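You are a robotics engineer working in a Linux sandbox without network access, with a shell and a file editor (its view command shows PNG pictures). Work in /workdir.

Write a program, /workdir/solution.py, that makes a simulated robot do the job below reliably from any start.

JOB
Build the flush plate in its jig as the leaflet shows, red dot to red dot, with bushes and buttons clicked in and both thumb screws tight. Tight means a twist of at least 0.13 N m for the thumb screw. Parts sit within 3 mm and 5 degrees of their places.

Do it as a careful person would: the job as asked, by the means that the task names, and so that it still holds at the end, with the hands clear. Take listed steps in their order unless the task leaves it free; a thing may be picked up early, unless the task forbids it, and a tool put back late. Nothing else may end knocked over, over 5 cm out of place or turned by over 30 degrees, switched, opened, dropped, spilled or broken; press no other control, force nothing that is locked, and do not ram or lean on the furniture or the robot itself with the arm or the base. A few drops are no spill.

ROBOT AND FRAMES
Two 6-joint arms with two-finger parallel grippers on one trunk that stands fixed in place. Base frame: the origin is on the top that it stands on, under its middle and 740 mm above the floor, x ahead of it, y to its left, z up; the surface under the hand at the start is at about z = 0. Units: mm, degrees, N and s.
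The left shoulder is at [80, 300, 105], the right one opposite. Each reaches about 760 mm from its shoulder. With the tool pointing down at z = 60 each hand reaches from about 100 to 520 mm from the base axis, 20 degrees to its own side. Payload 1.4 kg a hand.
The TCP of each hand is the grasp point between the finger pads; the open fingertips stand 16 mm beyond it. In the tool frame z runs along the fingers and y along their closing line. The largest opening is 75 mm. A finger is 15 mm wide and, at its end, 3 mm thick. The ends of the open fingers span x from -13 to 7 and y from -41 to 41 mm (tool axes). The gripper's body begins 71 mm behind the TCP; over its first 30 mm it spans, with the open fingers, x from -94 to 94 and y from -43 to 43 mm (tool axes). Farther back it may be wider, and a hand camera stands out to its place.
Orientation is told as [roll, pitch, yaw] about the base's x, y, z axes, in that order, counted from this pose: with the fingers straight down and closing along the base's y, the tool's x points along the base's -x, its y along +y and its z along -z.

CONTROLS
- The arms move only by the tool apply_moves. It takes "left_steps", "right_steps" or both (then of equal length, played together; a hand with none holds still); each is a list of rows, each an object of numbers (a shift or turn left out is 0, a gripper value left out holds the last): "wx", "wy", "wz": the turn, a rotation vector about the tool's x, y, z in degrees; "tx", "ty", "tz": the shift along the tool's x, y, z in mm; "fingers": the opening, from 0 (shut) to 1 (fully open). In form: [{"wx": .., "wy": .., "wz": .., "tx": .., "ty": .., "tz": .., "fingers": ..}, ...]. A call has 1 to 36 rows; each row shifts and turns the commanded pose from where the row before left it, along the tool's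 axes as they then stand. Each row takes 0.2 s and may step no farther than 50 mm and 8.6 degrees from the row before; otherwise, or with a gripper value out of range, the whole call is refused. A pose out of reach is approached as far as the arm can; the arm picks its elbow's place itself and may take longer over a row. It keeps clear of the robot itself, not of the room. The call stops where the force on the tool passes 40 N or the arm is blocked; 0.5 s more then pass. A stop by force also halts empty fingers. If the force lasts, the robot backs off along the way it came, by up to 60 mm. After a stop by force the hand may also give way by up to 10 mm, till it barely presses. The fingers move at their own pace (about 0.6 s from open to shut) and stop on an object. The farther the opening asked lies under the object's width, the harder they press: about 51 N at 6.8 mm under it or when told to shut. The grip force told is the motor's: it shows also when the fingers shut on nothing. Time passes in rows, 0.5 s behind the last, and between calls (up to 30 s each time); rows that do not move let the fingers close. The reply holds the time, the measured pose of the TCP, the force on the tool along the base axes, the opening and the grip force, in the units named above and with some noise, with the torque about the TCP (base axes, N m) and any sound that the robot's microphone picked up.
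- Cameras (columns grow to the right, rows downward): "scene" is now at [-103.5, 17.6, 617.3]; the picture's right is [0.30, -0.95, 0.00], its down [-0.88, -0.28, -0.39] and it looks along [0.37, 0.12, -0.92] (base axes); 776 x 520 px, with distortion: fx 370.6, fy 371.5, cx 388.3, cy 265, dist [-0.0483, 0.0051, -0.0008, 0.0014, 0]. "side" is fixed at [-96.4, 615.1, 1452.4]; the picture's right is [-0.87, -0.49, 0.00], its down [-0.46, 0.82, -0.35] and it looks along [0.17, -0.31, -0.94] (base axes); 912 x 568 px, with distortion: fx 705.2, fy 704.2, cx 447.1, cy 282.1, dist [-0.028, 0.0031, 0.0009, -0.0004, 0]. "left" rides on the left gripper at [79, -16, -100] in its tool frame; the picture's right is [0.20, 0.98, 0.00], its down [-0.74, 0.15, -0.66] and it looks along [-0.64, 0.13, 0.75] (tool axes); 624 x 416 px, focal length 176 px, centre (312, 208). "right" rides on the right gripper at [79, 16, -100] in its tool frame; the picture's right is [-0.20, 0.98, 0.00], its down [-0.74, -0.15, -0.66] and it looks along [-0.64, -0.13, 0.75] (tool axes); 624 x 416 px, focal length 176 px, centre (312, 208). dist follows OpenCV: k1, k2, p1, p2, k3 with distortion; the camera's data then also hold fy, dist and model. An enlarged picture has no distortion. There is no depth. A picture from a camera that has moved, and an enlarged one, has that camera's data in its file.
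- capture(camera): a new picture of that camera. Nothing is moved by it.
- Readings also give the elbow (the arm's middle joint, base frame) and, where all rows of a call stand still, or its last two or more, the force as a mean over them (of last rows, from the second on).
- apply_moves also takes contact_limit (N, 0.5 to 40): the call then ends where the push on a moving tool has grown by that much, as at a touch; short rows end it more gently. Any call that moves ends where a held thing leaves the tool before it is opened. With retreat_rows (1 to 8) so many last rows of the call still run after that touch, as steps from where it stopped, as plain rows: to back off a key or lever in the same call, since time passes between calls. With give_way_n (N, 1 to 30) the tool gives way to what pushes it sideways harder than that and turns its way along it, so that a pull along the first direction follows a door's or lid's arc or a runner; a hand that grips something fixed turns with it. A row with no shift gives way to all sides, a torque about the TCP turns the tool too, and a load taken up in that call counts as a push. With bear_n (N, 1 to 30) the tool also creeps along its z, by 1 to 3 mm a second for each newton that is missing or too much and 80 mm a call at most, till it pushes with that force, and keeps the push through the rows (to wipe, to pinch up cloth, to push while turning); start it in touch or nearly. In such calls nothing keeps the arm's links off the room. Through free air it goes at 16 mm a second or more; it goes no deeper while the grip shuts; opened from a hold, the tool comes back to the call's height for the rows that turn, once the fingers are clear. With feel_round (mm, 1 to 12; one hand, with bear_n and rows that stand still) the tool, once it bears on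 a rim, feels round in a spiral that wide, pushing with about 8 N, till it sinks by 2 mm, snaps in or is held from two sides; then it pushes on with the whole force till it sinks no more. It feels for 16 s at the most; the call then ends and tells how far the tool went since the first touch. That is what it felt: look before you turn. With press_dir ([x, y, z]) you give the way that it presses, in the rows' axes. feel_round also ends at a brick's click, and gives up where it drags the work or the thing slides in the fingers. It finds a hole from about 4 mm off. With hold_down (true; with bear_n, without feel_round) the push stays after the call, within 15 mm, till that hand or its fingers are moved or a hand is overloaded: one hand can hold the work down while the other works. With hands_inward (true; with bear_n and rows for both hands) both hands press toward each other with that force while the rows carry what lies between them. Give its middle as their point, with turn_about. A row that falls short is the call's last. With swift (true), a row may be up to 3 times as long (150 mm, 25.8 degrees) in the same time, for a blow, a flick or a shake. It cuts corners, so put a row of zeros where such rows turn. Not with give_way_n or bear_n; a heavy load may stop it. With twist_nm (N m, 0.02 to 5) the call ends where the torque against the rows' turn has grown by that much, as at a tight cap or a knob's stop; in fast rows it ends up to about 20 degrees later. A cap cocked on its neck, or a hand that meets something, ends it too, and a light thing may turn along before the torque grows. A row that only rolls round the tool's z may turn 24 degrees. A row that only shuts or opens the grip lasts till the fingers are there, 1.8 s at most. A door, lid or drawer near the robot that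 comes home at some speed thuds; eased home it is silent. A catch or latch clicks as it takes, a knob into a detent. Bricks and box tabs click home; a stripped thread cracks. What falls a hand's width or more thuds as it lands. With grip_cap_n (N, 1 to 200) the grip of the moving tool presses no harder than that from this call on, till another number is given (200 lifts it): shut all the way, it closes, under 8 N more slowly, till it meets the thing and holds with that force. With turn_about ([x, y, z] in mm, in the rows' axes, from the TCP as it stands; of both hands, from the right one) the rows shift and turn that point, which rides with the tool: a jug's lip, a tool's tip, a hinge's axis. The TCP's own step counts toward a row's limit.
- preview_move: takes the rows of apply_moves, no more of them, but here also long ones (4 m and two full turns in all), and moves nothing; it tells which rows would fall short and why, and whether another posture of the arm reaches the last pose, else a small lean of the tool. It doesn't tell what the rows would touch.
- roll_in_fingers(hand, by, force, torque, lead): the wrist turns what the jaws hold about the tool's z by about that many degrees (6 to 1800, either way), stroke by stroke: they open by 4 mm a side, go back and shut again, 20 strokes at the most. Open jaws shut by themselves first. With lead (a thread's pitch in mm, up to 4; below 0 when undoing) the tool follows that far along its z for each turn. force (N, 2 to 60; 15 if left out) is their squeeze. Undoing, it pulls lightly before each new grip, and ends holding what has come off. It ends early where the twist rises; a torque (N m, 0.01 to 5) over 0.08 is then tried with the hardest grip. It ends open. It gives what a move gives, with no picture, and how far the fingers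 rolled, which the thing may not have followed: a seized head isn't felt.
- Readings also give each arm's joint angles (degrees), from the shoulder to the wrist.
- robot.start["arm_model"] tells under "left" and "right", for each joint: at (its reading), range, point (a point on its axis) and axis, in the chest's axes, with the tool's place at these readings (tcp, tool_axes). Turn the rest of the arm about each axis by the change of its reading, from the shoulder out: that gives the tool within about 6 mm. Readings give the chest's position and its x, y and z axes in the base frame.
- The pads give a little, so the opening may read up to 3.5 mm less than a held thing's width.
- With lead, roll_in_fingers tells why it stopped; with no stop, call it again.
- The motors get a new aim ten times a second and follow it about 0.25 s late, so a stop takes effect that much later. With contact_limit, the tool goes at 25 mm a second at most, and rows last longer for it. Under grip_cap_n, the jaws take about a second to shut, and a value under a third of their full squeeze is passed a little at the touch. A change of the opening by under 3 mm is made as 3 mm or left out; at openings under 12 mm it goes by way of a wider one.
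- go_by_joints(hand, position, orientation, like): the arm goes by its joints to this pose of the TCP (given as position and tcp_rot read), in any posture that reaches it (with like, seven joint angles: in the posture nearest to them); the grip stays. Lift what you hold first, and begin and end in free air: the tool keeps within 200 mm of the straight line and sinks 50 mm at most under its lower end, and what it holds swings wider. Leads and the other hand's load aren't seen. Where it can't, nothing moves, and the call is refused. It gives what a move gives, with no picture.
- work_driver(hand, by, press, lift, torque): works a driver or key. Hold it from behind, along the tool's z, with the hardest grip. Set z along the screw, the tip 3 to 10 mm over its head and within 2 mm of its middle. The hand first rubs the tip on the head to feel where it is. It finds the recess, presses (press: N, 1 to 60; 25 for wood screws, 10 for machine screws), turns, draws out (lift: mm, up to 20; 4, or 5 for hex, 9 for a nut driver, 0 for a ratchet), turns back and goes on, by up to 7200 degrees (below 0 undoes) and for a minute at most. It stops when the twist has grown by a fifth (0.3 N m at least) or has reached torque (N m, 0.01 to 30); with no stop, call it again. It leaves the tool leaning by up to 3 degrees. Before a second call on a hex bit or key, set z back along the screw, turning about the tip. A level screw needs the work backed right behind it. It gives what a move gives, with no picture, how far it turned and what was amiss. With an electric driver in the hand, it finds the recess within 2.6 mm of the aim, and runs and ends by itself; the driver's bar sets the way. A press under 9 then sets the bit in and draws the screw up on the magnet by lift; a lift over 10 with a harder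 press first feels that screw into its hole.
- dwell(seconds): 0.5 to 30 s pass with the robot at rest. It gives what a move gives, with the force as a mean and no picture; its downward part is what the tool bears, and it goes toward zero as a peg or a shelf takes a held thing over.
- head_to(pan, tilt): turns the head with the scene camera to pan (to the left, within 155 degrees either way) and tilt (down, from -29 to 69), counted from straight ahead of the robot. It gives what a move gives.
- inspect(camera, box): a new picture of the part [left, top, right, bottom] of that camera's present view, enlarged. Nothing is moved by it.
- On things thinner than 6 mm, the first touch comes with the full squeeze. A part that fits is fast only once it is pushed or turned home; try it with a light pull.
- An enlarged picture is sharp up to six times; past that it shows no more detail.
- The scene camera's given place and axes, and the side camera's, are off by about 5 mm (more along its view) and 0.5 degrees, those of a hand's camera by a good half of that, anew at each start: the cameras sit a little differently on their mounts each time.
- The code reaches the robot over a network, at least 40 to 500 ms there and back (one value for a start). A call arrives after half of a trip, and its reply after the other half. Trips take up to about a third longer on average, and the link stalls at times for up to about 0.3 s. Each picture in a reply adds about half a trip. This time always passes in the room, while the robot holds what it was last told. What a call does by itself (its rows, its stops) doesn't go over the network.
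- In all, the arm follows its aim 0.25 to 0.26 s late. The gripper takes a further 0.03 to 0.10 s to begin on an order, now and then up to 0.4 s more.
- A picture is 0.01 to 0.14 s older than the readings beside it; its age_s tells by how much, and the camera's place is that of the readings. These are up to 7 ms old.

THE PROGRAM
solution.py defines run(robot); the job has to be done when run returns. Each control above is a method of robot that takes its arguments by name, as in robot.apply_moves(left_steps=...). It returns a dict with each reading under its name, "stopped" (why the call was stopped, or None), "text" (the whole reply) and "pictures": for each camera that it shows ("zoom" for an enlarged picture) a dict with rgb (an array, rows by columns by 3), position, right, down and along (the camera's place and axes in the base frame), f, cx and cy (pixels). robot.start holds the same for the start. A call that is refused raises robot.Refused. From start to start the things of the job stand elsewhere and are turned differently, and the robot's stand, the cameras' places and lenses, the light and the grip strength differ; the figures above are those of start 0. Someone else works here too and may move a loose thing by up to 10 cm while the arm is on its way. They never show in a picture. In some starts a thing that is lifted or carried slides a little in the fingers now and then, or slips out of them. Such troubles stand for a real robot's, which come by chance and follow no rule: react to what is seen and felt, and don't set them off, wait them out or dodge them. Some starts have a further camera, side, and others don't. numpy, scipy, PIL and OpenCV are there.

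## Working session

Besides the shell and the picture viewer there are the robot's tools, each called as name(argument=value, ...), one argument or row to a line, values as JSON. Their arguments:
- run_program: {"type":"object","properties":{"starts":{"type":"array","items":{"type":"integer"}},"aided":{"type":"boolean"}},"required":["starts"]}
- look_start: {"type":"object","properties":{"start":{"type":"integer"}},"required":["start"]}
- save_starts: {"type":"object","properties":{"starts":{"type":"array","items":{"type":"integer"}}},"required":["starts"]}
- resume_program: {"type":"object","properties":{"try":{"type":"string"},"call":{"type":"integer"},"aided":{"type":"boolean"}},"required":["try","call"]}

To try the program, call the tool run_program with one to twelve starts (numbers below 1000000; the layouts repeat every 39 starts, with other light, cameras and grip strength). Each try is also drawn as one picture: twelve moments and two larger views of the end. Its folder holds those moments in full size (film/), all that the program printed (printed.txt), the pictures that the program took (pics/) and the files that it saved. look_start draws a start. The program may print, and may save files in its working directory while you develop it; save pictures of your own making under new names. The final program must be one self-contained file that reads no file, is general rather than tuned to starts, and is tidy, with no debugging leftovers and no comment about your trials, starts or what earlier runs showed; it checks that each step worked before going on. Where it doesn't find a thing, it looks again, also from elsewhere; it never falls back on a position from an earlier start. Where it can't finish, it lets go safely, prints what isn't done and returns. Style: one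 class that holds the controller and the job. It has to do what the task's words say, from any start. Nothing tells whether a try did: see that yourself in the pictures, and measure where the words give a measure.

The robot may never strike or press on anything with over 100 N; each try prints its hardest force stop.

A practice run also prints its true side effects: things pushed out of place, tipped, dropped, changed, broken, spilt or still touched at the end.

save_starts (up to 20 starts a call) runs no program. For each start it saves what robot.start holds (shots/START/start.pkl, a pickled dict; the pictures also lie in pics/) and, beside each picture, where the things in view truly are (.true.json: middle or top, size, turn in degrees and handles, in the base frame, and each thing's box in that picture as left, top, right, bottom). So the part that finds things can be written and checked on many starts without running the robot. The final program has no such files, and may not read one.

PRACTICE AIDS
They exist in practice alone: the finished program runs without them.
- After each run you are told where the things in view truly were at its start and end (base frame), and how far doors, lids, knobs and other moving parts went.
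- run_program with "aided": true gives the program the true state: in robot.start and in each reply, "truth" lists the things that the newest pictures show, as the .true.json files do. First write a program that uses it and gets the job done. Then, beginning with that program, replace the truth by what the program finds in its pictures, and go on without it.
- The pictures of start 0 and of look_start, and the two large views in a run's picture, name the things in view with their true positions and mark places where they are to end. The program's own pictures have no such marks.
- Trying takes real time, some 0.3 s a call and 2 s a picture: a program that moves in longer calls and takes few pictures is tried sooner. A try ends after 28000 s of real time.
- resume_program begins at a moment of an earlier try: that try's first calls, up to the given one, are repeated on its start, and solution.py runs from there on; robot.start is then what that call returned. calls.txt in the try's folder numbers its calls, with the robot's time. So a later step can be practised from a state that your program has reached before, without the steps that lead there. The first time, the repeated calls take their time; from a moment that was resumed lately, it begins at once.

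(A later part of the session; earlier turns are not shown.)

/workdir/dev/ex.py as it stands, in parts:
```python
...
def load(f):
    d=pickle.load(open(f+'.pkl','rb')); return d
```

run_program(
  starts=[6,45,84],
)

```text
start 6: the program ran to its end; ended at 106 s after 900 calls; force stops 0; side effects: none; picture: runs/011_start6/film.png
truly, at the start (base frame, mm): back frame middle [160.0, 498.0, 16.0], turned 126.0 degrees; face plate middle [503.0, 452.0, 7.0], turned -115.0 degrees; blue push rod middle [411.0, 18.0, 5.0], turned 102.0 degrees; rocker middle [127.0, -240.0, 5.0], turned -83.0 degrees; green push rod middle [105.0, -124.0, 5.0], turned -40.0 degrees; rocker middle [511.0, -401.0, 5.0], turned -71.0 degrees; spring middle [289.0, -140.0, 45.0], turned -90.0 degrees; spring middle [289.0, -180.0, 45.0], turned -90.0 degrees; spring middle [289.0, -220.0, 45.0], turned -90.0 degrees; spring middle [289.0, -260.0, 45.0], turned -90.0 degrees; guide bush middle [444.0, 148.0, 9.0], turned -119.0 degrees; thumb screw middle [404.0, -399.0, 11.0], turned 164.0 degrees; large button middle [488.0, 49.0, 8.0], turned -92.0 degrees; guide bush middle [461.0, -223.0, 9.0], turned -84.0 degrees; thumb screw middle [319.0, -100.0, 15.0], turned -81.0 degrees; small button middle [231.0, -460.0, 8.0], turned 44.0 degrees
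truly, at the end (base frame, mm): back frame middle [160.0, 498.0, 16.0], turned 126.0 degrees; face plate middle [503.0, 452.0, 7.0], turned -115.0 degrees; blue push rod middle [411.0, 18.0, 5.0], turned 102.0 degrees; rocker middle [127.0, -240.0, 5.0], turned -83.0 degrees; green push rod middle [105.0, -124.0, 5.0], turned -40.0 degrees; rocker middle [511.0, -401.0, 5.0], turned -71.0 degrees; spring middle [289.0, -140.0, 45.0], turned -90.0 degrees; spring middle [289.0, -180.0, 45.0], turned -90.0 degrees; spring middle [289.0, -220.0, 45.0], turned -90.0 degrees; spring middle [289.0, -260.0, 45.0], turned -90.0 degrees; guide bush middle [444.0, 148.0, 9.0], turned -119.0 degrees; thumb screw middle [404.0, -399.0, 11.0], turned 164.0 degrees; large button middle [488.0, 49.0, 8.0], turned -92.0 degrees; guide bush middle [461.0, -223.0, 9.0], turned -84.0 degrees; thumb screw middle [319.0, -100.0, 15.0], turned -81.0 degrees; small button middle [231.0, -460.0, 8.0], turned 44.0 degrees

start 45: the program ran to its end; ended at 291 s after 777 calls; force stops 0; side effects: none; picture: runs/011_start45/film.png
truly, at the start (base frame, mm): back frame middle [160.0, 498.0, 16.0], turned 126.0 degrees; face plate middle [503.0, 452.0, 7.0], turned -115.0 degrees; blue push rod middle [411.0, 18.0, 5.0], turned 102.0 degrees; rocker middle [127.0, -240.0, 5.0], turned -83.0 degrees; green push rod middle [105.0, -124.0, 5.0], turned -40.0 degrees; rocker middle [511.0, -401.0, 5.0], turned -71.0 degrees; spring middle [289.0, -140.0, 45.0], turned -90.0 degrees; spring middle [289.0, -180.0, 45.0], turned -90.0 degrees; spring middle [289.0, -220.0, 45.0], turned -90.0 degrees; spring middle [289.0, -260.0, 45.0], turned -90.0 degrees;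 guide bush middle [444.0, 148.0, 9.0], turned -119.0 degrees; thumb screw middle [404.0, -399.0, 11.0], turned 164.0 degrees; large button middle [488.0, 49.0, 8.0], turned -92.0 degrees; guide bush middle [461.0, -223.0, 9.0], turned -84.0 degrees; thumb screw middle [319.0, -100.0, 15.0], turned -81.0 degrees; small button middle [231.0, -460.0, 8.0], turned 44.0 degrees
truly, at the end (base frame, mm): back frame middle [160.0, 498.0, 16.0], turned 126.0 degrees; face plate middle [503.0, 452.0, 7.0], turned -115.0 degrees; blue push rod middle [411.0, 18.0, 5.0], turned 102.0 degrees; rocker middle [127.0, -240.0, 5.0], turned -83.0 degrees; green push rod middle [105.0, -124.0, 5.0], turned -40.0 degrees; rocker middle [511.0, -401.0, 5.0], turned -71.0 degrees; spring middle [289.0, -140.0, 45.0], turned -90.0 degrees; spring middle [289.0, -180.0, 45.0], turned -90.0 degrees; spring middle [289.0, -220.0, 45.0], turned -90.0 degrees; spring middle [289.0, -260.0, 45.0], turned -90.0 degrees; guide bush middle [444.0, 148.0, 9.0], turned -119.0 degrees; thumb screw middle [404.0, -399.0, 11.0], turned 164.0 degrees; large button middle [488.0, 49.0, 8.0], turned -92.0 degrees; guide bush middle [461.0, -223.0, 9.0], turned -84.0 degrees; thumb screw middle [319.0, -100.0, 15.0], turned -81.0 degrees; small button middle [231.0, -460.0, 8.0], turned 44.0 degrees

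start 84: the program ran to its end; ended at 177 s after 900 calls; force stops 0; side effects: none; picture: runs/011_start84/film.png
truly, at the start (base frame, mm): back frame middle [160.0, 498.0, 16.0], turned 126.0 degrees; face plate middle [503.0, 452.0, 7.0], turned -115.0 degrees; blue push rod middle [411.0, 18.0, 5.0], turned 102.0 degrees; rocker middle [127.0, -240.0, 5.0], turned -83.0 degrees; green push rod middle [105.0, -124.0, 5.0], turned -40.0 degrees; rocker middle [511.0, -401.0, 5.0], turned -71.0 degrees; spring middle [289.0, -140.0, 45.0], turned -90.0 degrees; spring middle [289.0, -180.0, 45.0], turned -90.0 degrees; spring middle [289.0, -220.0, 45.0], turned -90.0 degrees; spring middle [289.0, -260.0, 45.0], turned -90.0 degrees; guide bush middle [444.0, 148.0, 9.0], turned -119.0 degrees; thumb screw middle [404.0, -399.0, 11.0], turned 164.0 degrees; large button middle [488.0, 49.0, 8.0], turned -92.0 degrees; guide bush middle [461.0, -223.0, 9.0], turned -84.0 degrees; thumb screw middle [319.0, -100.0, 15.0], turned -81.0 degrees; small button middle [231.0, -460.0, 8.0], turned 44.0 degrees
truly, at the end (base frame, mm): back frame middle [160.0, 498.0, 16.0], turned 126.0 degrees; face plate middle [503.0, 452.0, 7.0], turned -115.0 degrees; blue push rod middle [411.0, 18.0, 5.0], turned 102.0 degrees; rocker middle [127.0, -240.0, 5.0], turned -83.0 degrees; green push rod middle [105.0, -124.0, 5.0], turned -40.0 degrees; rocker middle [511.0, -401.0, 5.0], turned -71.0 degrees; spring middle [289.0, -140.0, 45.0], turned -90.0 degrees; spring middle [289.0, -180.0, 45.0], turned -90.0 degrees; spring middle [289.0, -220.0, 45.0], turned -90.0 degrees; spring middle [289.0, -260.0, 45.0], turned -90.0 degrees; guide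 bush middle [444.0, 148.0, 9.0], turned -119.0 degrees; thumb screw middle [404.0, -399.0, 11.0], turned 164.0 degrees; large button middle [488.0, 49.0, 8.0], turned -92.0 degrees; guide bush middle [461.0, -223.0, 9.0], turned -84.0 degrees; thumb screw middle [319.0, -100.0, 15.0], turned -81.0 degrees; small button middle [231.0, -460.0, 8.0], turned 44.0 degrees
```

```bash
cd /workdir; python3 - <<'E'
import pickle,glob,re,collections
L=sum((pickle.load(open(f,'rb')) for f in glob.glob('runs/011*/probe.pkl')),[])
c=collections.Counter(re.sub(r'-?\d+\.?\d*','#',t) for _,_,t in L); print(len(L))
for k,n in c.most_common(25): print(n,k[:330])
E
```

```text
2577
1486 every row is in reach
509 left hand would fall short: row # (row #: the arm would meet the robot's body; short by # mm and # degrees; no clear posture reaches the last pose from here)
417 left hand would fall short: row # (row #: the arm would meet the robot's body; short by # mm and # degrees; no clear posture reaches the last pose from here; it does with the tool turned by [#, #, #] degrees about the base axes)
69 left hand would fall short: row # (row #: the arm would meet the robot's body; short by # mm and # degrees; another posture of the arm reaches the last pose)
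45 left hand would fall short: row # (row #: joint # at its end (# is at the shoulder); short by # mm and # degrees; another posture of the arm reaches the last pose)
31 left hand would fall short: row # (row #: joint # at its end (# is at the shoulder); short by # mm and # degrees; no clear posture reaches the last pose from here)
15 left hand would fall short: row # (row #: joint # at its end (# is at the shoulder); short by # mm and # degrees; no clear posture reaches the last pose from here; it does with the tool turned by [#, #, #] degrees about the base axes)
2 left hand would fall short: row # (row #: joint #, # at its end (# is at the shoulder); short by # mm and # degrees; another posture of the arm reaches the last pose)
2 left hand would fall short: row # (row #: joint #, # at its end (# is at the shoulder); short by # mm and # degrees; no clear posture reaches the last pose from here)
1 left hand would fall short: row # (row #: the arm can't take that pose from this posture; short by # mm and # degrees; another posture of the arm reaches the last pose)
```

```bash
cd /workdir; ls; ls dev runs; cat dev/ex.py
```

```text
dev
pics
runs
shots
solution.py
start0
v
dev:
__pycache__
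ba.py
ex.py
mont.py
ref.py
t1.py
t2.py
t3.py
t4.py
vis.py

runs:
003_start0
004_start6
005_start6
006_start6
007_start6
008_start1
009_start6
010_start0
010_start2
010_start22
010_start26
010_start33
010_start37
010_start8
010_start9
011_start45
011_start6
011_start84
import numpy as np, cv2, pickle, time
from scipy.spatial.transform import Rotation as Rot
D0=np.diag([-1.,1,-1])
def rpy2R(rpy): return Rot.from_euler('xyz',rpy,degrees=True).as_matrix()@D0
def R2rpy(R): return Rot.from_matrix(R@D0).as_euler('xyz',degrees=True)
def rv(v): return Rot.from_rotvec(v,degrees=True).as_matrix()
def lg(R): return Rot.from_matrix(R).as_rotvec(degrees=True)
BASE={'left':np.array([60.,300,105]),'right':np.array([60.,-300,105])}
LIM=np.array([[-148,173],[-88,118],[2,175],[-88,88],[2,178],[-118,118]],float)
def Ry(a): c,s=np.cos(np.radians(a)),np.sin(np.radians(a)); return np.array([[c,0,s],[0,1,0],[-s,0,c]])
def Rz(a): c,s=np.cos(np.radians(a)),np.sin(np.radians(a)); return np.array([[c,-s,0],[s,c,0],[0,0,1]])
def Rx(a): c,s=np.cos(np.radians(a)),np.sin(np.radians(a)); return np.array([[1,0,0],[0,c,-s],[0,s,c]])
def fk(hand,q,chain=False):
    s=1 if hand=='right' else -1
    R1=Rz(s*q[0]); p2=BASE[hand]+R1@[20,0,0]
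    R2=R1@Ry(q[1]); p3=p2+R2@[0,0,264]
    R3=R1@Ry(q[1]+q[2]-90); p4=p3+R3@[245,0,60]
    R4=R1@Ry(q[1]+q[2]+q[3]-180); p5=p4+R4@[0,0,-74]
    R5=R4@Rx(-s*(q[4]-90)); R6=R5@Rz(-s*q[5])
    R=R6@D0; p=p5+R@[44,0,166.2]
    if chain: return p,R,[BASE[hand],p2,p3,p4,p5,p5],[np.array([0,0,s*1.]),R1[:,1],R1[:,1],R1[:,1],-s*R4[:,0],-s*R5[:,2]]
    return p,R
def ik(hand,p,R):
    s=1 if hand=='right' else -1
    w=p-R@[44,0,166.2]-BASE[hand]
    a=np.degrees(np.arctan2(w[1],w[0]))
    M=Rz(-a)@R@D0
    e=Rot.from_matrix(M).as_euler('YXZ',degrees=True)
    p4=np.array([np.hypot(w[0],w[1])-20,0,w[2]])+Ry(e[0])@[0,0,74]
    d=np.hypot(p4[0],p4[2]); L=np.hypot(245,60)
    c=(264**2+d*d-L*L)/(2*264*d)
    if abs(c)>1: return None
    q2=np.degrees(np.arctan2(p4[0],p4[2])-np.arccos(c))
    f=p4-Ry(q2)@[0,0,264]
    q23=np.degrees(np.arctan2(-f[2],f[0])+np.arctan2(60,245))+90
    return np.array([s*a,q2,q23-q2,e[0]+180-q23,90-s*e[1],-s*e[2]])
def ok(hand,p,R,m=2):
    q=ik(hand,np.array(p,float),R)
    return q is not None and (q>LIM[:,0]+m).all() and (q<LIM[:,1]-m).all()
class Ex:
    def __init__(s,robot):
        s.robot=robot; s.r=robot.start; s.n=0; s.log=[]
    def pose(s,h): return np.array(s.r[h+'_position']),rpy2R(s.r[h+'_tcp_rot'])
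    def q(s,h): return np.delete(s.r[h+'_joint angles'],2)
    def upd(s,r):
        s.r=r
        if r['stopped']: print('STOP',r['stopped'])
        for k in r:
            if 'reach' in k or 'sound' in k: print(k,r[k])
        return r
    def go(s,h,p,R):
        q=ik(h,np.array(p,float),R)
        return s.upd(s.robot.go_by_joints(hand=h,position=[float(x) for x in p],orientation=[float(x) for x in R2rpy(R)],like=[float(x) for x in np.insert(q,2,0)]))
    def move(s,h,p,R=None,step=30,ang=8,fingers=None,hold=0,**kw):
        p0,R0=s.pose(h); p=np.array(p,float)
        if R is None: R=R0
        w=lg(R0.T@R); n=int(max(1,np.ceil(np.linalg.norm(p-p0)/step),np.ceil(np.linalg.norm(w)/ang)))
        rows=[]
        for i in range(n):
            t=(R0@rv(w*i/n)).T@(p-p0)/n
            rows.append(dict(zip(['wx','wy','wz','tx','ty','tz'],map(float,np.r_[w/n,t]))))
        rows+=[{'tx':0.}]*hold
        if fingers is not None: rows[0]['fingers']=fingers
        for i in range(0,len(rows),36):
            r=s.upd(s.robot.apply_moves(**{h+'_steps':rows[i:i+36]},**kw))
            if r['stopped']: break
        return r
    def grip(s,h,f,n=1,**kw): return s.upd(s.robot.apply_moves(**{h+'_steps':[{'fingers':f}]*n},**kw))
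    def snap(s,cam,name,box=None):
        r=s.robot.capture(camera=cam) if box is None else s.robot.inspect(camera=cam,box=[float(b) for b in box])
        pic=r['pictures'][cam if box is None else 'zoom']
        cv2.imwrite(name+'.png',pic['rgb'][:,:,::-1])
        pickle.dump(dict(pic=pic,r={k:v for k,v in s.r.items() if k not in('pictures',)},truth=r.get('truth'),cam=cam),open(name+'.pkl','wb'))
        return pic
def proj(c,P):
    d=np.atleast_2d(P)-c['position']; z=d@c['along']; x=d@c['right']/z; y=d@c['down']/z
    if 'dist' in c:
        k1,k2,p1,p2,k3=c['dist']; r2=x*x+y*y; g=1+k1*r2+k2*r2*r2
        x,y=x*g+2*p1*x*y+p2*(r2+2*x*x),y*g+p1*(r2+2*y*y)+2*p2*x*y
    return np.c_[c['f']*x+c['cx'],c.get('fy',c['f'])*y+c['cy']]
def back(c,uv,z=0):
    uv=np.atleast_2d(uv).astype(float)
    d=np.outer((uv[:,0]-c['cx'])/c['f'],c['right'])+np.outer((uv[:,1]-c['cy'])/c['f'],c['down'])+c['along']
    return c['position']+d*((z-c['position'][2])/d[:,2])[:,None]
def radial(h,P): return np.degrees(np.arctan2(P[1]-BASE[h][1],P[0]-BASE[h][0]))
def zoomon(e,cam,name,P,rad):
    c=e.snap(cam,name+'_w')
    uv=proj(c,P)[0]; d=(np.array(P)-c['position'])@c['along']; h=max(c['f']*rad/d,c['rgb'].shape[0]/12)
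    H,W=c['rgb'].shape[:2]; h=min(h,H/2-1); uv=np.clip(uv,[1.5*h,h],[W-1.5*h,H-h])
    return e.snap(cam,name,[uv[0]-1.5*h,uv[1]-h,uv[0]+1.5*h,uv[1]+h])
def viewpose(h,P,roll,pitch,dist,off=(0,-.45)):
    P=np.array(P,float)
    sg=1 if h=='left' else -1
    cam=np.array([79,-16*sg,-101.]); al=np.array([-.643,.133*sg,.754]); dn=np.array([-.74,.15*sg,-.66]); rt=np.array([.2*sg,.98,0])
    d=al+off[0]*rt+off[1]*dn; d/=np.linalg.norm(d)
    for dp in range(0,50,5):
        R=Rz(radial(h,P))@Ry(pitch-dp)@Rz(roll)@D0
        p=P-R@(cam+d*dist)
        if ok(h,p,R,3) and p[2]>60: return p,R
    return None
def view(e,h,name,P,roll,pitch,dist,rad,off=(0,-.45)):
    v=viewpose(h,P,roll,pitch,dist,off)
    if v is None: print(name,'unreachable'); return
    print(name,np.round(v[0]),np.round(R2rpy(v[1])))
    try: e.go(h,*v)
    except e.robot.Refused as x: print(name,x); return
    return zoomon(e,h,name,P,rad)
def rectify(c,O,ex,ey,xr,yr,s=8,grid=10,gain=1):
    X,Y=np.meshgrid(np.arange(xr[0],xr[1],1/s),np.arange(yr[1],yr[0],-1/s))
    uv=proj(c,np.array(O)+X.reshape(-1,1)*np.array(ex)+Y.reshape(-1,1)*np.array(ey)).reshape(*X.shape,2).astype(np.float32)
    im=np.clip(cv2.remap(c['rgb'][:,:,::-1].copy(),uv[...,0],uv[...,1],cv2.INTER_CUBIC)*float(gain),0,255).astype(np.uint8)
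    if grid:
        o=im.copy()
        for x in range(int(np.ceil(xr[0]/grid))*grid,int(xr[1]),grid):
            cv2.line(o,(int((x-xr[0])*s),0),(int((x-xr[0])*s),9999),(0,0,255),1); cv2.putText(im,str(x),(int((x-xr[0])*s)+2,12),0,.4,(0,255,255))
        for y in range(int(np.ceil(yr[0]/grid))*grid,int(yr[1]),grid):
            cv2.line(o,(0,int((yr[1]-y)*s)),(9999,int((yr[1]-y)*s)),(0,0,255),1); cv2.putText(im,str(y),(2,int((yr[1]-y)*s)-2),0,.4,(0,255,255))
        im=cv2.addWeighted(im,.7,o,.3,0)
    return im
def load(f):
    d=pickle.load(open(f+'.pkl','rb')); return d
```

```bash
cd /workdir; cat dev/vis.py; cat dev/ref.py
```

```text
import numpy as np, cv2
from scipy.spatial import ConvexHull
from scipy.spatial.transform import Rotation
from scipy.ndimage import gaussian_filter1d

def turn(vector):
    return Rotation.from_rotvec(vector, degrees=True).as_matrix()
def turn_of(matrix):
    return Rotation.from_matrix(matrix).as_rotvec(degrees=True)
def pose(position=(0, 0, 0), rotation=np.eye(3)):
    T = np.eye(4); T[:3, :3], T[:3, 3] = rotation, position
    return T
def flat(x, y, z=0.0, yaw=0.0):
    return pose((x, y, z), turn((0, 0, yaw)))
def inverse(T):
    return pose(-T[:3, :3].T @ T[:3, 3], T[:3, :3].T)
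def carry(T, points):
    return np.asarray(points, float) @ T[:3, :3].T + T[:3, 3]
def twisted(T, twist, centre):
    R = turn(twist[3:])
    return pose(centre + twist[:3] - R @ centre, R) @ T

def box(x0, x1, y0, y1, z0, z1):
    return np.array([(x, y, z) for x in (x0, x1) for y in (y0, y1) for z in (z0, z1)], float)
def lathe(profile, x=0.0, y=0.0, sides=24):
    a = np.arange(sides) * 2 * np.pi / sides
    k = 2 / (1 + np.cos(np.pi / sides))
    return np.vstack([np.c_[x + k * r * np.cos(a), y + k * r * np.sin(a), np.full(sides, z)] for r, z in profile])
def planes_of(points):
    eq = ConvexHull(points).equations
    return eq[np.unique(np.round(eq, 3) + 0.0, axis=0, return_index=True)[1]]
def shape(solids, rings=(), step=4.0):
    hulls = [planes_of(s) for s in solids]
    rows = []
    for s in solids:
        hull = ConvexHull(s)
        for i, near in enumerate(hull.neighbors):
            for k, j in enumerate(near):
                n1, n2 = hull.equations[i, :3], hull.equations[j, :3]
                if j < i or n1 @ n2 > 0.9999:
                    continue
                a, b = s[np.delete(hull.simplices[i], k)]
                length = np.linalg.norm(b - a)
                n = max(1, round(length / step))
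                rows += [np.r_[a + (b - a) * (m + 0.5) / n, (b - a) / length, n1, n2, n1 @ n2 < 0.85, min(1, length / step)] for m in range(n)]
    rows = np.array(rows)
    P, N1, N2 = rows[:, :3], rows[:, 6:9], rows[:, 9:12]
    buried = np.zeros(len(rows), bool)
    for h in hulls:
        for probe in (P + 0.2 * N1 - 0.1 * N2, P + 0.2 * N2 - 0.1 * N1):
            buried |= (probe @ h[:, :3].T + h[:, 3]).max(1) < 0
    rows = list(rows[~buried])
    for x, y, z, r in rings:
        for a in np.linspace(0, 2 * np.pi, max(12, round(2 * np.pi * r / step)), endpoint=False):
            rows.append(np.r_[x + r * np.cos(a), y + r * np.sin(a), z, -np.sin(a), np.cos(a), 0, 0, 0, 1, 0, 0, 1, 1, 1])
    return dict(edges=np.array(rows), hulls=hulls, solids=list(solids))
def placed(model, T):
    e = model['edges'].copy()
    e[:, :3] = carry(T, e[:, :3])
    e[:, 3:12] = (e[:, 3:12].reshape(-1, 3) @ T[:3, :3].T).reshape(-1, 9)
    Ti = inverse(T)
    return dict(edges=e, hulls=[h @ Ti for h in model['hulls']], solids=[carry(T, s) for s in model['solids']])
def joined(*models):
    return dict(edges=np.vstack([m['edges'] for m in models]), hulls=sum((m['hulls'] for m in models), []), solids=sum((m['solids'] for m in models), []))
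def hidden(points, eye, hulls, slack=0.15):
    out = np.zeros(len(points), bool)
    for h in hulls:
        a = points @ h[:, :3].T + h[:, 3] + slack
        b = h[:, :3] @ eye + h[:, 3] + slack
        with np.errstate(divide='ignore', invalid='ignore'):
            t = a / (a - b)
        enter = np.where((a > 0) & (b <= 0), t, 0).max(1)
        leave = np.where((a <= 0) & (b > 0), t, 1).min(1)
        out |= (enter < leave) & ~((a > 0) & (b > 0)).any(1)
    return out

def view_of(pic):
    axes = np.c_[pic['right'], pic['down'], pic['along']]
    u, _, vt = np.linalg.svd(axes)
    light = cv2.GaussianBlur(pic['rgb'].astype(np.float32), (0, 0), 0.6)
    mix = np.array([[.3, .45, .25], [1.2, -1.2, 0], [.5, .5, -1]], np.float32)
    return dict(T=pose(pic['position'], u @ vt), f=pic['f'], c=np.array([pic['cx'], pic['cy']]) - 0.5, rgb=pic['rgb'], tone=light @ mix.T)
def project(view, points):
    q = carry(inverse(view['T']), points)
    return view['c'] + view['f'] * q[..., :2] / np.maximum(q[..., 2:], 1e-3)
def sample(image, uv):
    uv = uv.astype(np.float32)
    return cv2.remap(image, uv[..., 0], uv[..., 1], cv2.INTER_LINEAR, borderMode=cv2.BORDER_REPLICATE)
def visible(view, model, T, blockers=()):
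    e = model['edges']
    eye = carry(inverse(T), view['T'][:3, 3])
    ray = eye - e[:, :3]
    ray /= np.linalg.norm(ray, axis=1)[:, None]
    f1, f2 = (ray * e[:, 6:9]).sum(1), (ray * e[:, 9:12]).sum(1)
    keep = (f1 * f2 < 0) | ((e[:, 12] > 0) & (f1 > 0) & (f2 > 0))
    uv = project(view, carry(T, e[:, :3]))
    keep &= (uv > 3).all(1) & (uv < np.array(view['rgb'].shape[1::-1]) - 4).all(1)
    e = e[keep]
    e = e[~hidden(e[:, :3], eye, model['hulls'])]
    return e[~hidden(carry(T, e[:, :3]), view['T'][:3, 3], blockers)]
def profiles(view, edges, T, centre, span):
    P = carry(T, edges[:, :3])
    uv = project(view, P)
    along = project(view, P + 0.1 * edges[:, 3:6] @ T[:3, :3].T) - uv
    along /= np.linalg.norm(along, axis=1)[:, None] + 1e-9
    across = along[:, ::-1] * (1, -1)
    k = np.arange(-span - 1, span + 2)
    line = uv[:, None] + k[:, None] * across[:, None]
    strips = [sample(view['tone'], line + s * along[:, None]) for s in (-1.5, 0, 1.5)]
    mean = sum(strips) / 3
    g = np.linalg.norm(mean[:, 2:] - mean[:, :-2], axis=2) / 2
    side = np.linalg.norm(strips[2] - strips[0], axis=2)[:, 1:-1] / 3
    g = np.maximum(g - 0.7 * side, 0)
    g = np.stack([g, g / (mean[:, 1:-1, 0] + 12)])
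    grad = np.stack([((project(view, P + 0.01 * d) - uv) * across).sum(1) * 100 for d in np.eye(3)], 1)
    return g, np.c_[grad, np.radians(np.cross(P - centre, grad))]
def peaks(g):
    a, b, c, contrast = g[0, :, :-2], g[0, :, 1:-1], g[0, :, 2:], g[1, :, 1:-1] ** 2
    top = (b > a) & (b >= c)
    at = np.arange(b.shape[1]) - b.shape[1] // 2 + np.where(top, 0.5 * (a - c) / np.minimum(a - 2 * b + c, -1e-9), 0)
    return np.where(top, contrast / (contrast + 0.025 ** 2), 0), at
def fit(view, model, T, basis, centre, blockers=(), search=True):
    """basis: rows are one-sigma twists (mm, degrees about centre)"""
    basis, T0 = np.asarray(basis, float), T
    x = np.zeros(len(basis))
    rng = np.random.default_rng(0)
    edges = visible(view, model, T, blockers)
    if len(edges) < 8:
        return dict(T=T, support=0.0, n=0, x=x, cov=np.eye(len(x)), edges=edges)
    if search:
        some = edges[rng.permutation(len(edges))[:400]]
        J = profiles(view, some, T, centre, 1)[1] @ basis.T
        spread = np.sqrt((J * J).sum(1).mean())
        span = int(np.clip(3.5 * spread, 6, 110))
        strength = peaks(profiles(view, some, T, centre, span + 1)[0])[0]
        rows = np.arange(len(some))
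        tries = np.vstack([x, rng.normal(size=(1500, len(x)))])
        blur = max(1.0, spread / 4)
        while True:
            soft = gaussian_filter1d(strength, blur, axis=1, mode='constant') * blur * 2.5
            soft = np.minimum(soft, 1) * some[:, 13:]
            at = np.clip(np.rint(tries @ J.T).astype(int) + span, 0, 2 * span)
            score = soft[rows, at].sum(1) / some[:, 13].sum() - 0.004 * (tries ** 2).sum(1)
            best = tries[np.argsort(-score)[:12]]
            if blur <= 1:
                break
            cov = np.linalg.inv(J.T @ J / len(J) / blur ** 2 * len(x) + 4 * np.eye(len(x)))
            tries = np.vstack([best, np.repeat(best, 50, 0) + rng.normal(size=(600, len(x))) @ np.linalg.cholesky(cov).T])
            blur = max(1.0, blur * 0.75)
        x = best[0]
    for n, width in enumerate((3.0, 2.0, 1.4, 1.0)):
        T = twisted(T0, x @ basis, centre)
        if n in (0, 2):
            edges = visible(view, model, T, blockers)
            if len(edges) < 8:
                return dict(T=T, support=0.0, n=0, x=x, cov=np.eye(len(x)), edges=edges)
        g, J = profiles(view, edges, T, centre, 8)
        J = J @ basis.T
        strength, at = peaks(g)
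        dx = np.zeros(len(x))
        for _ in range(4):
            w = strength * np.exp(-0.5 * ((at - (J @ dx)[:, None]) / width) ** 2)
            pick = w.argmax(1)[:, None]
            miss = np.take_along_axis(at, pick, 1)[:, 0]
            w = np.take_along_axis(w, pick, 1)[:, 0] * edges[:, 13]
            gain = w * min(1, 60 / len(w)) / (0.6 * width) ** 2
            H = (J.T * gain) @ J + np.eye(len(x))
            dx = np.linalg.solve(H, (J.T * gain) @ miss - x)
        x = x + dx
    return dict(T=twisted(T0, x @ basis, centre), support=w.sum() / edges[:, 13].sum(), n=w.sum(), x=x, cov=np.linalg.inv(H), edges=edges, w=w / edges[:, 13], miss=miss - J @ dx)
def draw(view, f, scale=1, im=None):
    if im is None: im=cv2.resize(view['rgb'][:,:,::-1],None,fx=scale,fy=scale,interpolation=cv2.INTER_CUBIC)
    uv=(project(view,carry(f['T'],f['edges'][:,:3]))+.5)*scale-.5
    for (u,v),w in zip(uv,f.get('w',np.ones(len(uv)))):
        cv2.circle(im,(int(round(u*16)),int(round(v*16))),12,(0,int(255*min(1,w*1.5)),255) if w<.5 else (255,255,0),-1,cv2.LINE_AA,4)
    return im
def finger(side, width):
    rows = [(16, -4, 0, 2), (0, -18, 0.5, 4.5), (-14, -32, 1.2, 7.5), (-62, -85, 3.5, 25), (-75, -85, 3.5, 25)]
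    return np.array([(x, side * (width / 2 + y), z) for z, back, inner, outer in rows for x in (back, 7) for y in (inner, outer)], float)
def hand_hulls(T,width,grow=2.):
    hs=[planes_of(carry(T,s)) for s in (finger(1,width),finger(-1,width),box(-94,12,-50,50,-200,-66))]
    return [h-[0,0,0,grow] for h in hs]
import sys; sys.path.insert(0,'/workdir/dev')
from ex import *
import vis; from vis import *
from scipy.spatial import cKDTree
np.set_printoptions(precision=2,suppress=True,linewidth=160)
def blockers(d):
    if d['cam'] not in('left','right'): return []
    h=d['cam']; return hand_hulls(pose(d['r'][h+'_position'],rpy2R(d['r'][h+'_tcp_rot'])),d['r'][h+'_grip_width'])
def refine(build,par,data,fixed={},iters=3,minsup=.45):
    """data: list of (file,T0)"""
    D=[load(f) for f,_ in data]; V=[view_of(d['pic']) for d in D]; B=[blockers(d) for d in D]; Ts=[T for _,T in data]
    keys=list(par); par=dict(par)
    for it in range(iters):
        M=build(**par,**fixed); Ms=[build(**{**par,k:par[k]+.05},**fixed) for k in keys]
        trees=[cKDTree(np.c_[m['edges'][:,:3],3*np.abs(m['edges'][:,3:6])]) for m in Ms]
        A=np.eye(len(keys))*1.; b=np.zeros(len(keys)); F=[]
        for i,(v,T) in enumerate(zip(V,Ts)):
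            c=v['T'][:3,3] if D[i]['cam']!='scene' else T[:3,3]
            f=fit(v,M,T,np.diag([6,6,6,2,2,1.5] if it==0 else [3,3,3,1,1,1]),c,B[i],search=it==0); Ts[i]=f['T']; F.append(f)
            if f['support']<minsup: continue
            e=f['edges']; _,J=profiles(v,e,f['T'],c,1); Jp=[]
            for m,t in zip(Ms,trees):
                dd,j=t.query(np.c_[e[:,:3],3*np.abs(e[:,3:6])]); dP=m['edges'][j,:3]-e[:,:3]; dP-=e[:,3:6]*(dP*e[:,3:6]).sum(1)[:,None]
                dP[np.linalg.norm(dP,axis=1)>.2]=0
                Jp.append(((dP@f['T'][:3,:3].T)*J[:,:3]).sum(1)/.05)
            Jp=np.array(Jp).T; w=f['w']*e[:,13]
            Hc=(J.T*w)@J+np.diag([.01]*3+[.1]*3); X=(Jp.T*w)@J@np.linalg.inv(Hc)
            A+=(Jp.T*w)@Jp-X@((J.T*w)@Jp); b+=(Jp.T*w)@f['miss']-X@((J.T*w)@f['miss'])
        dx=np.linalg.solve(A,b); par={k:par[k]+x for k,x in zip(keys,dx)}
        print('support',np.mean([f['support'] for f in F]).round(3),{k:round(float(x),2) for k,x in par.items()})
    print('sd',{k:round(float(x),2) for k,x in zip(keys,np.sqrt(np.diag(np.linalg.inv(A))))})
    return par,V,F
def sheet(V,F,name='a',cols=3,scale=1):
    ims=[cv2.resize(draw(v,f,scale),(int(624*scale),int(416*scale))) for v,f in zip(V,F)]
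    while len(ims)%cols: ims.append(ims[0]*0)
    cv2.imwrite(f'/workdir/v/{name}.png',np.vstack([np.hstack(ims[i:i+cols]) for i in range(0,len(ims),cols)]))
def jig(H=18,W=80,hr=9,dr=5.5,sx=100,sl=12,gy=50.7,gx=130.7,ey=30,el=9,sw=12,sh=10,ch=4,cv=4):
    S=[box(-160,160,-W,W,0,H)]
    prof=[(0,H),(0,H+sh-cv),(ch,H+sh),(sw,H+sh),(sw,H)]
    for a in(-1,1):
        for b in(-1,1):
            S.append(np.array([(a*sx+l,b*(gy+o),z) for l in(-sl,sl) for o,z in prof]))
            S.append(np.array([(a*(gx+o),b*ey+l,z) for l in(-el,el) for o,z in prof]))
    return shape(S,[(62,0,H,hr),(-62,0,H,hr),(-60,-66,H,dr)])
def frame(H=22,W=50,fl=3,t=4,dx=17,dw=4,dz=22,pL=-15,pR=40,py=18,pz=18,pr=4.4,pt=2.4,pc=12,rx=96.6,rw=2,ry=26,rz=21,bx=114.3,br=8,bz=20,bh=4,hx=62,hr=7,ox=-60,oy=-34,fx=86,fw=7,fi=7,fo=12,fz=32,nw=3,nz=23,vz=27,vw=6):
    S=[box(-130,130,-W,W,0,fl),box(dx-dw,dx+dw,-W+t,W-t,0,dz)]; R=[(ox,oy,fl,5)]
    for a in(-1,1):
        S+=[box(-130,130,a*W,a*(W-t),0,H),box(a*130,a*(130-t),-W+t,W-t,0,H),box(a*rx-rw,a*rx+rw,-ry,ry,0,rz),lathe([(br,0),(br,bz)],a*bx)]
        R+=[(a*hx,0,fl,hr),(a*bx,0,bz,bh)]
        for x in(pL,pR): S.append(lathe([(pr,0),(pr,pc),(pt,pz)],x,a*py,16))
        for b in(-1,1):
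            S.append(box(a*fx-fw,a*fx+fw,b*fi,b*fo,0,nz))
            for c in(-1,1): S.append(np.array([(a*fx+c*o,b*y,z) for y in(fi,fo) for o,z in[(nw,nz),(nw,vz),(vw,fz),(fw,fz),(fw,nz)]]))
    return shape(S,R,3)
def face(H=14,W=55,a0=-97,a1=13,b0=21,b1=97,wy=30,hx=114.3,hr=3.5,t=6):
    return shape([box(-135,135,wy,W,0,H),box(-135,135,-W,-wy,0,H),box(-135,a0,-wy,wy,0,H),box(b1,135,-wy,wy,0,H),box(a1,b0,-wy,wy,H-t,H)],[(hx,0,H,hr),(-hx,0,H,hr)])
def rack(L=125,W=48,H=30,y=-24,x0=-100,p=40,r1=7,r2=3.6):
    return shape([box(-L,L,-W,W,0,H)],[(x0+p*i,y,H,r1 if i<2 else r2) for i in range(6)],3)
def defaults(fn,skip=()):
    import inspect; return {k:v.default for k,v in inspect.signature(fn).parameters.items() if k not in skip}
if __name__=='__main__':
    import glob
    T=flat(306,85,0,-90)
    p,V,F=refine(jig,defaults(jig),[('runs/009_start6/sjig',T)]+[(f[:-4],T) for f in sorted(glob.glob('runs/009_start6/c*0*.pkl'))])
    print(np.array([f['support'] for f in F])); sheet(V[:6],F[:6])
    T=flat(160,498,0,126)
    p,V,F=refine(frame,defaults(frame),[('runs/007_start6/'+f,T) for f in 'frame0 frame1 frame2 framez0 framez1 framez2 framez3 sframe frame0_w framez1_w'.split()],iters=6,minsup=.3)
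    print(np.array([f['support'] for f in F])); sheet(V[2:8],F[2:8],'b')
```

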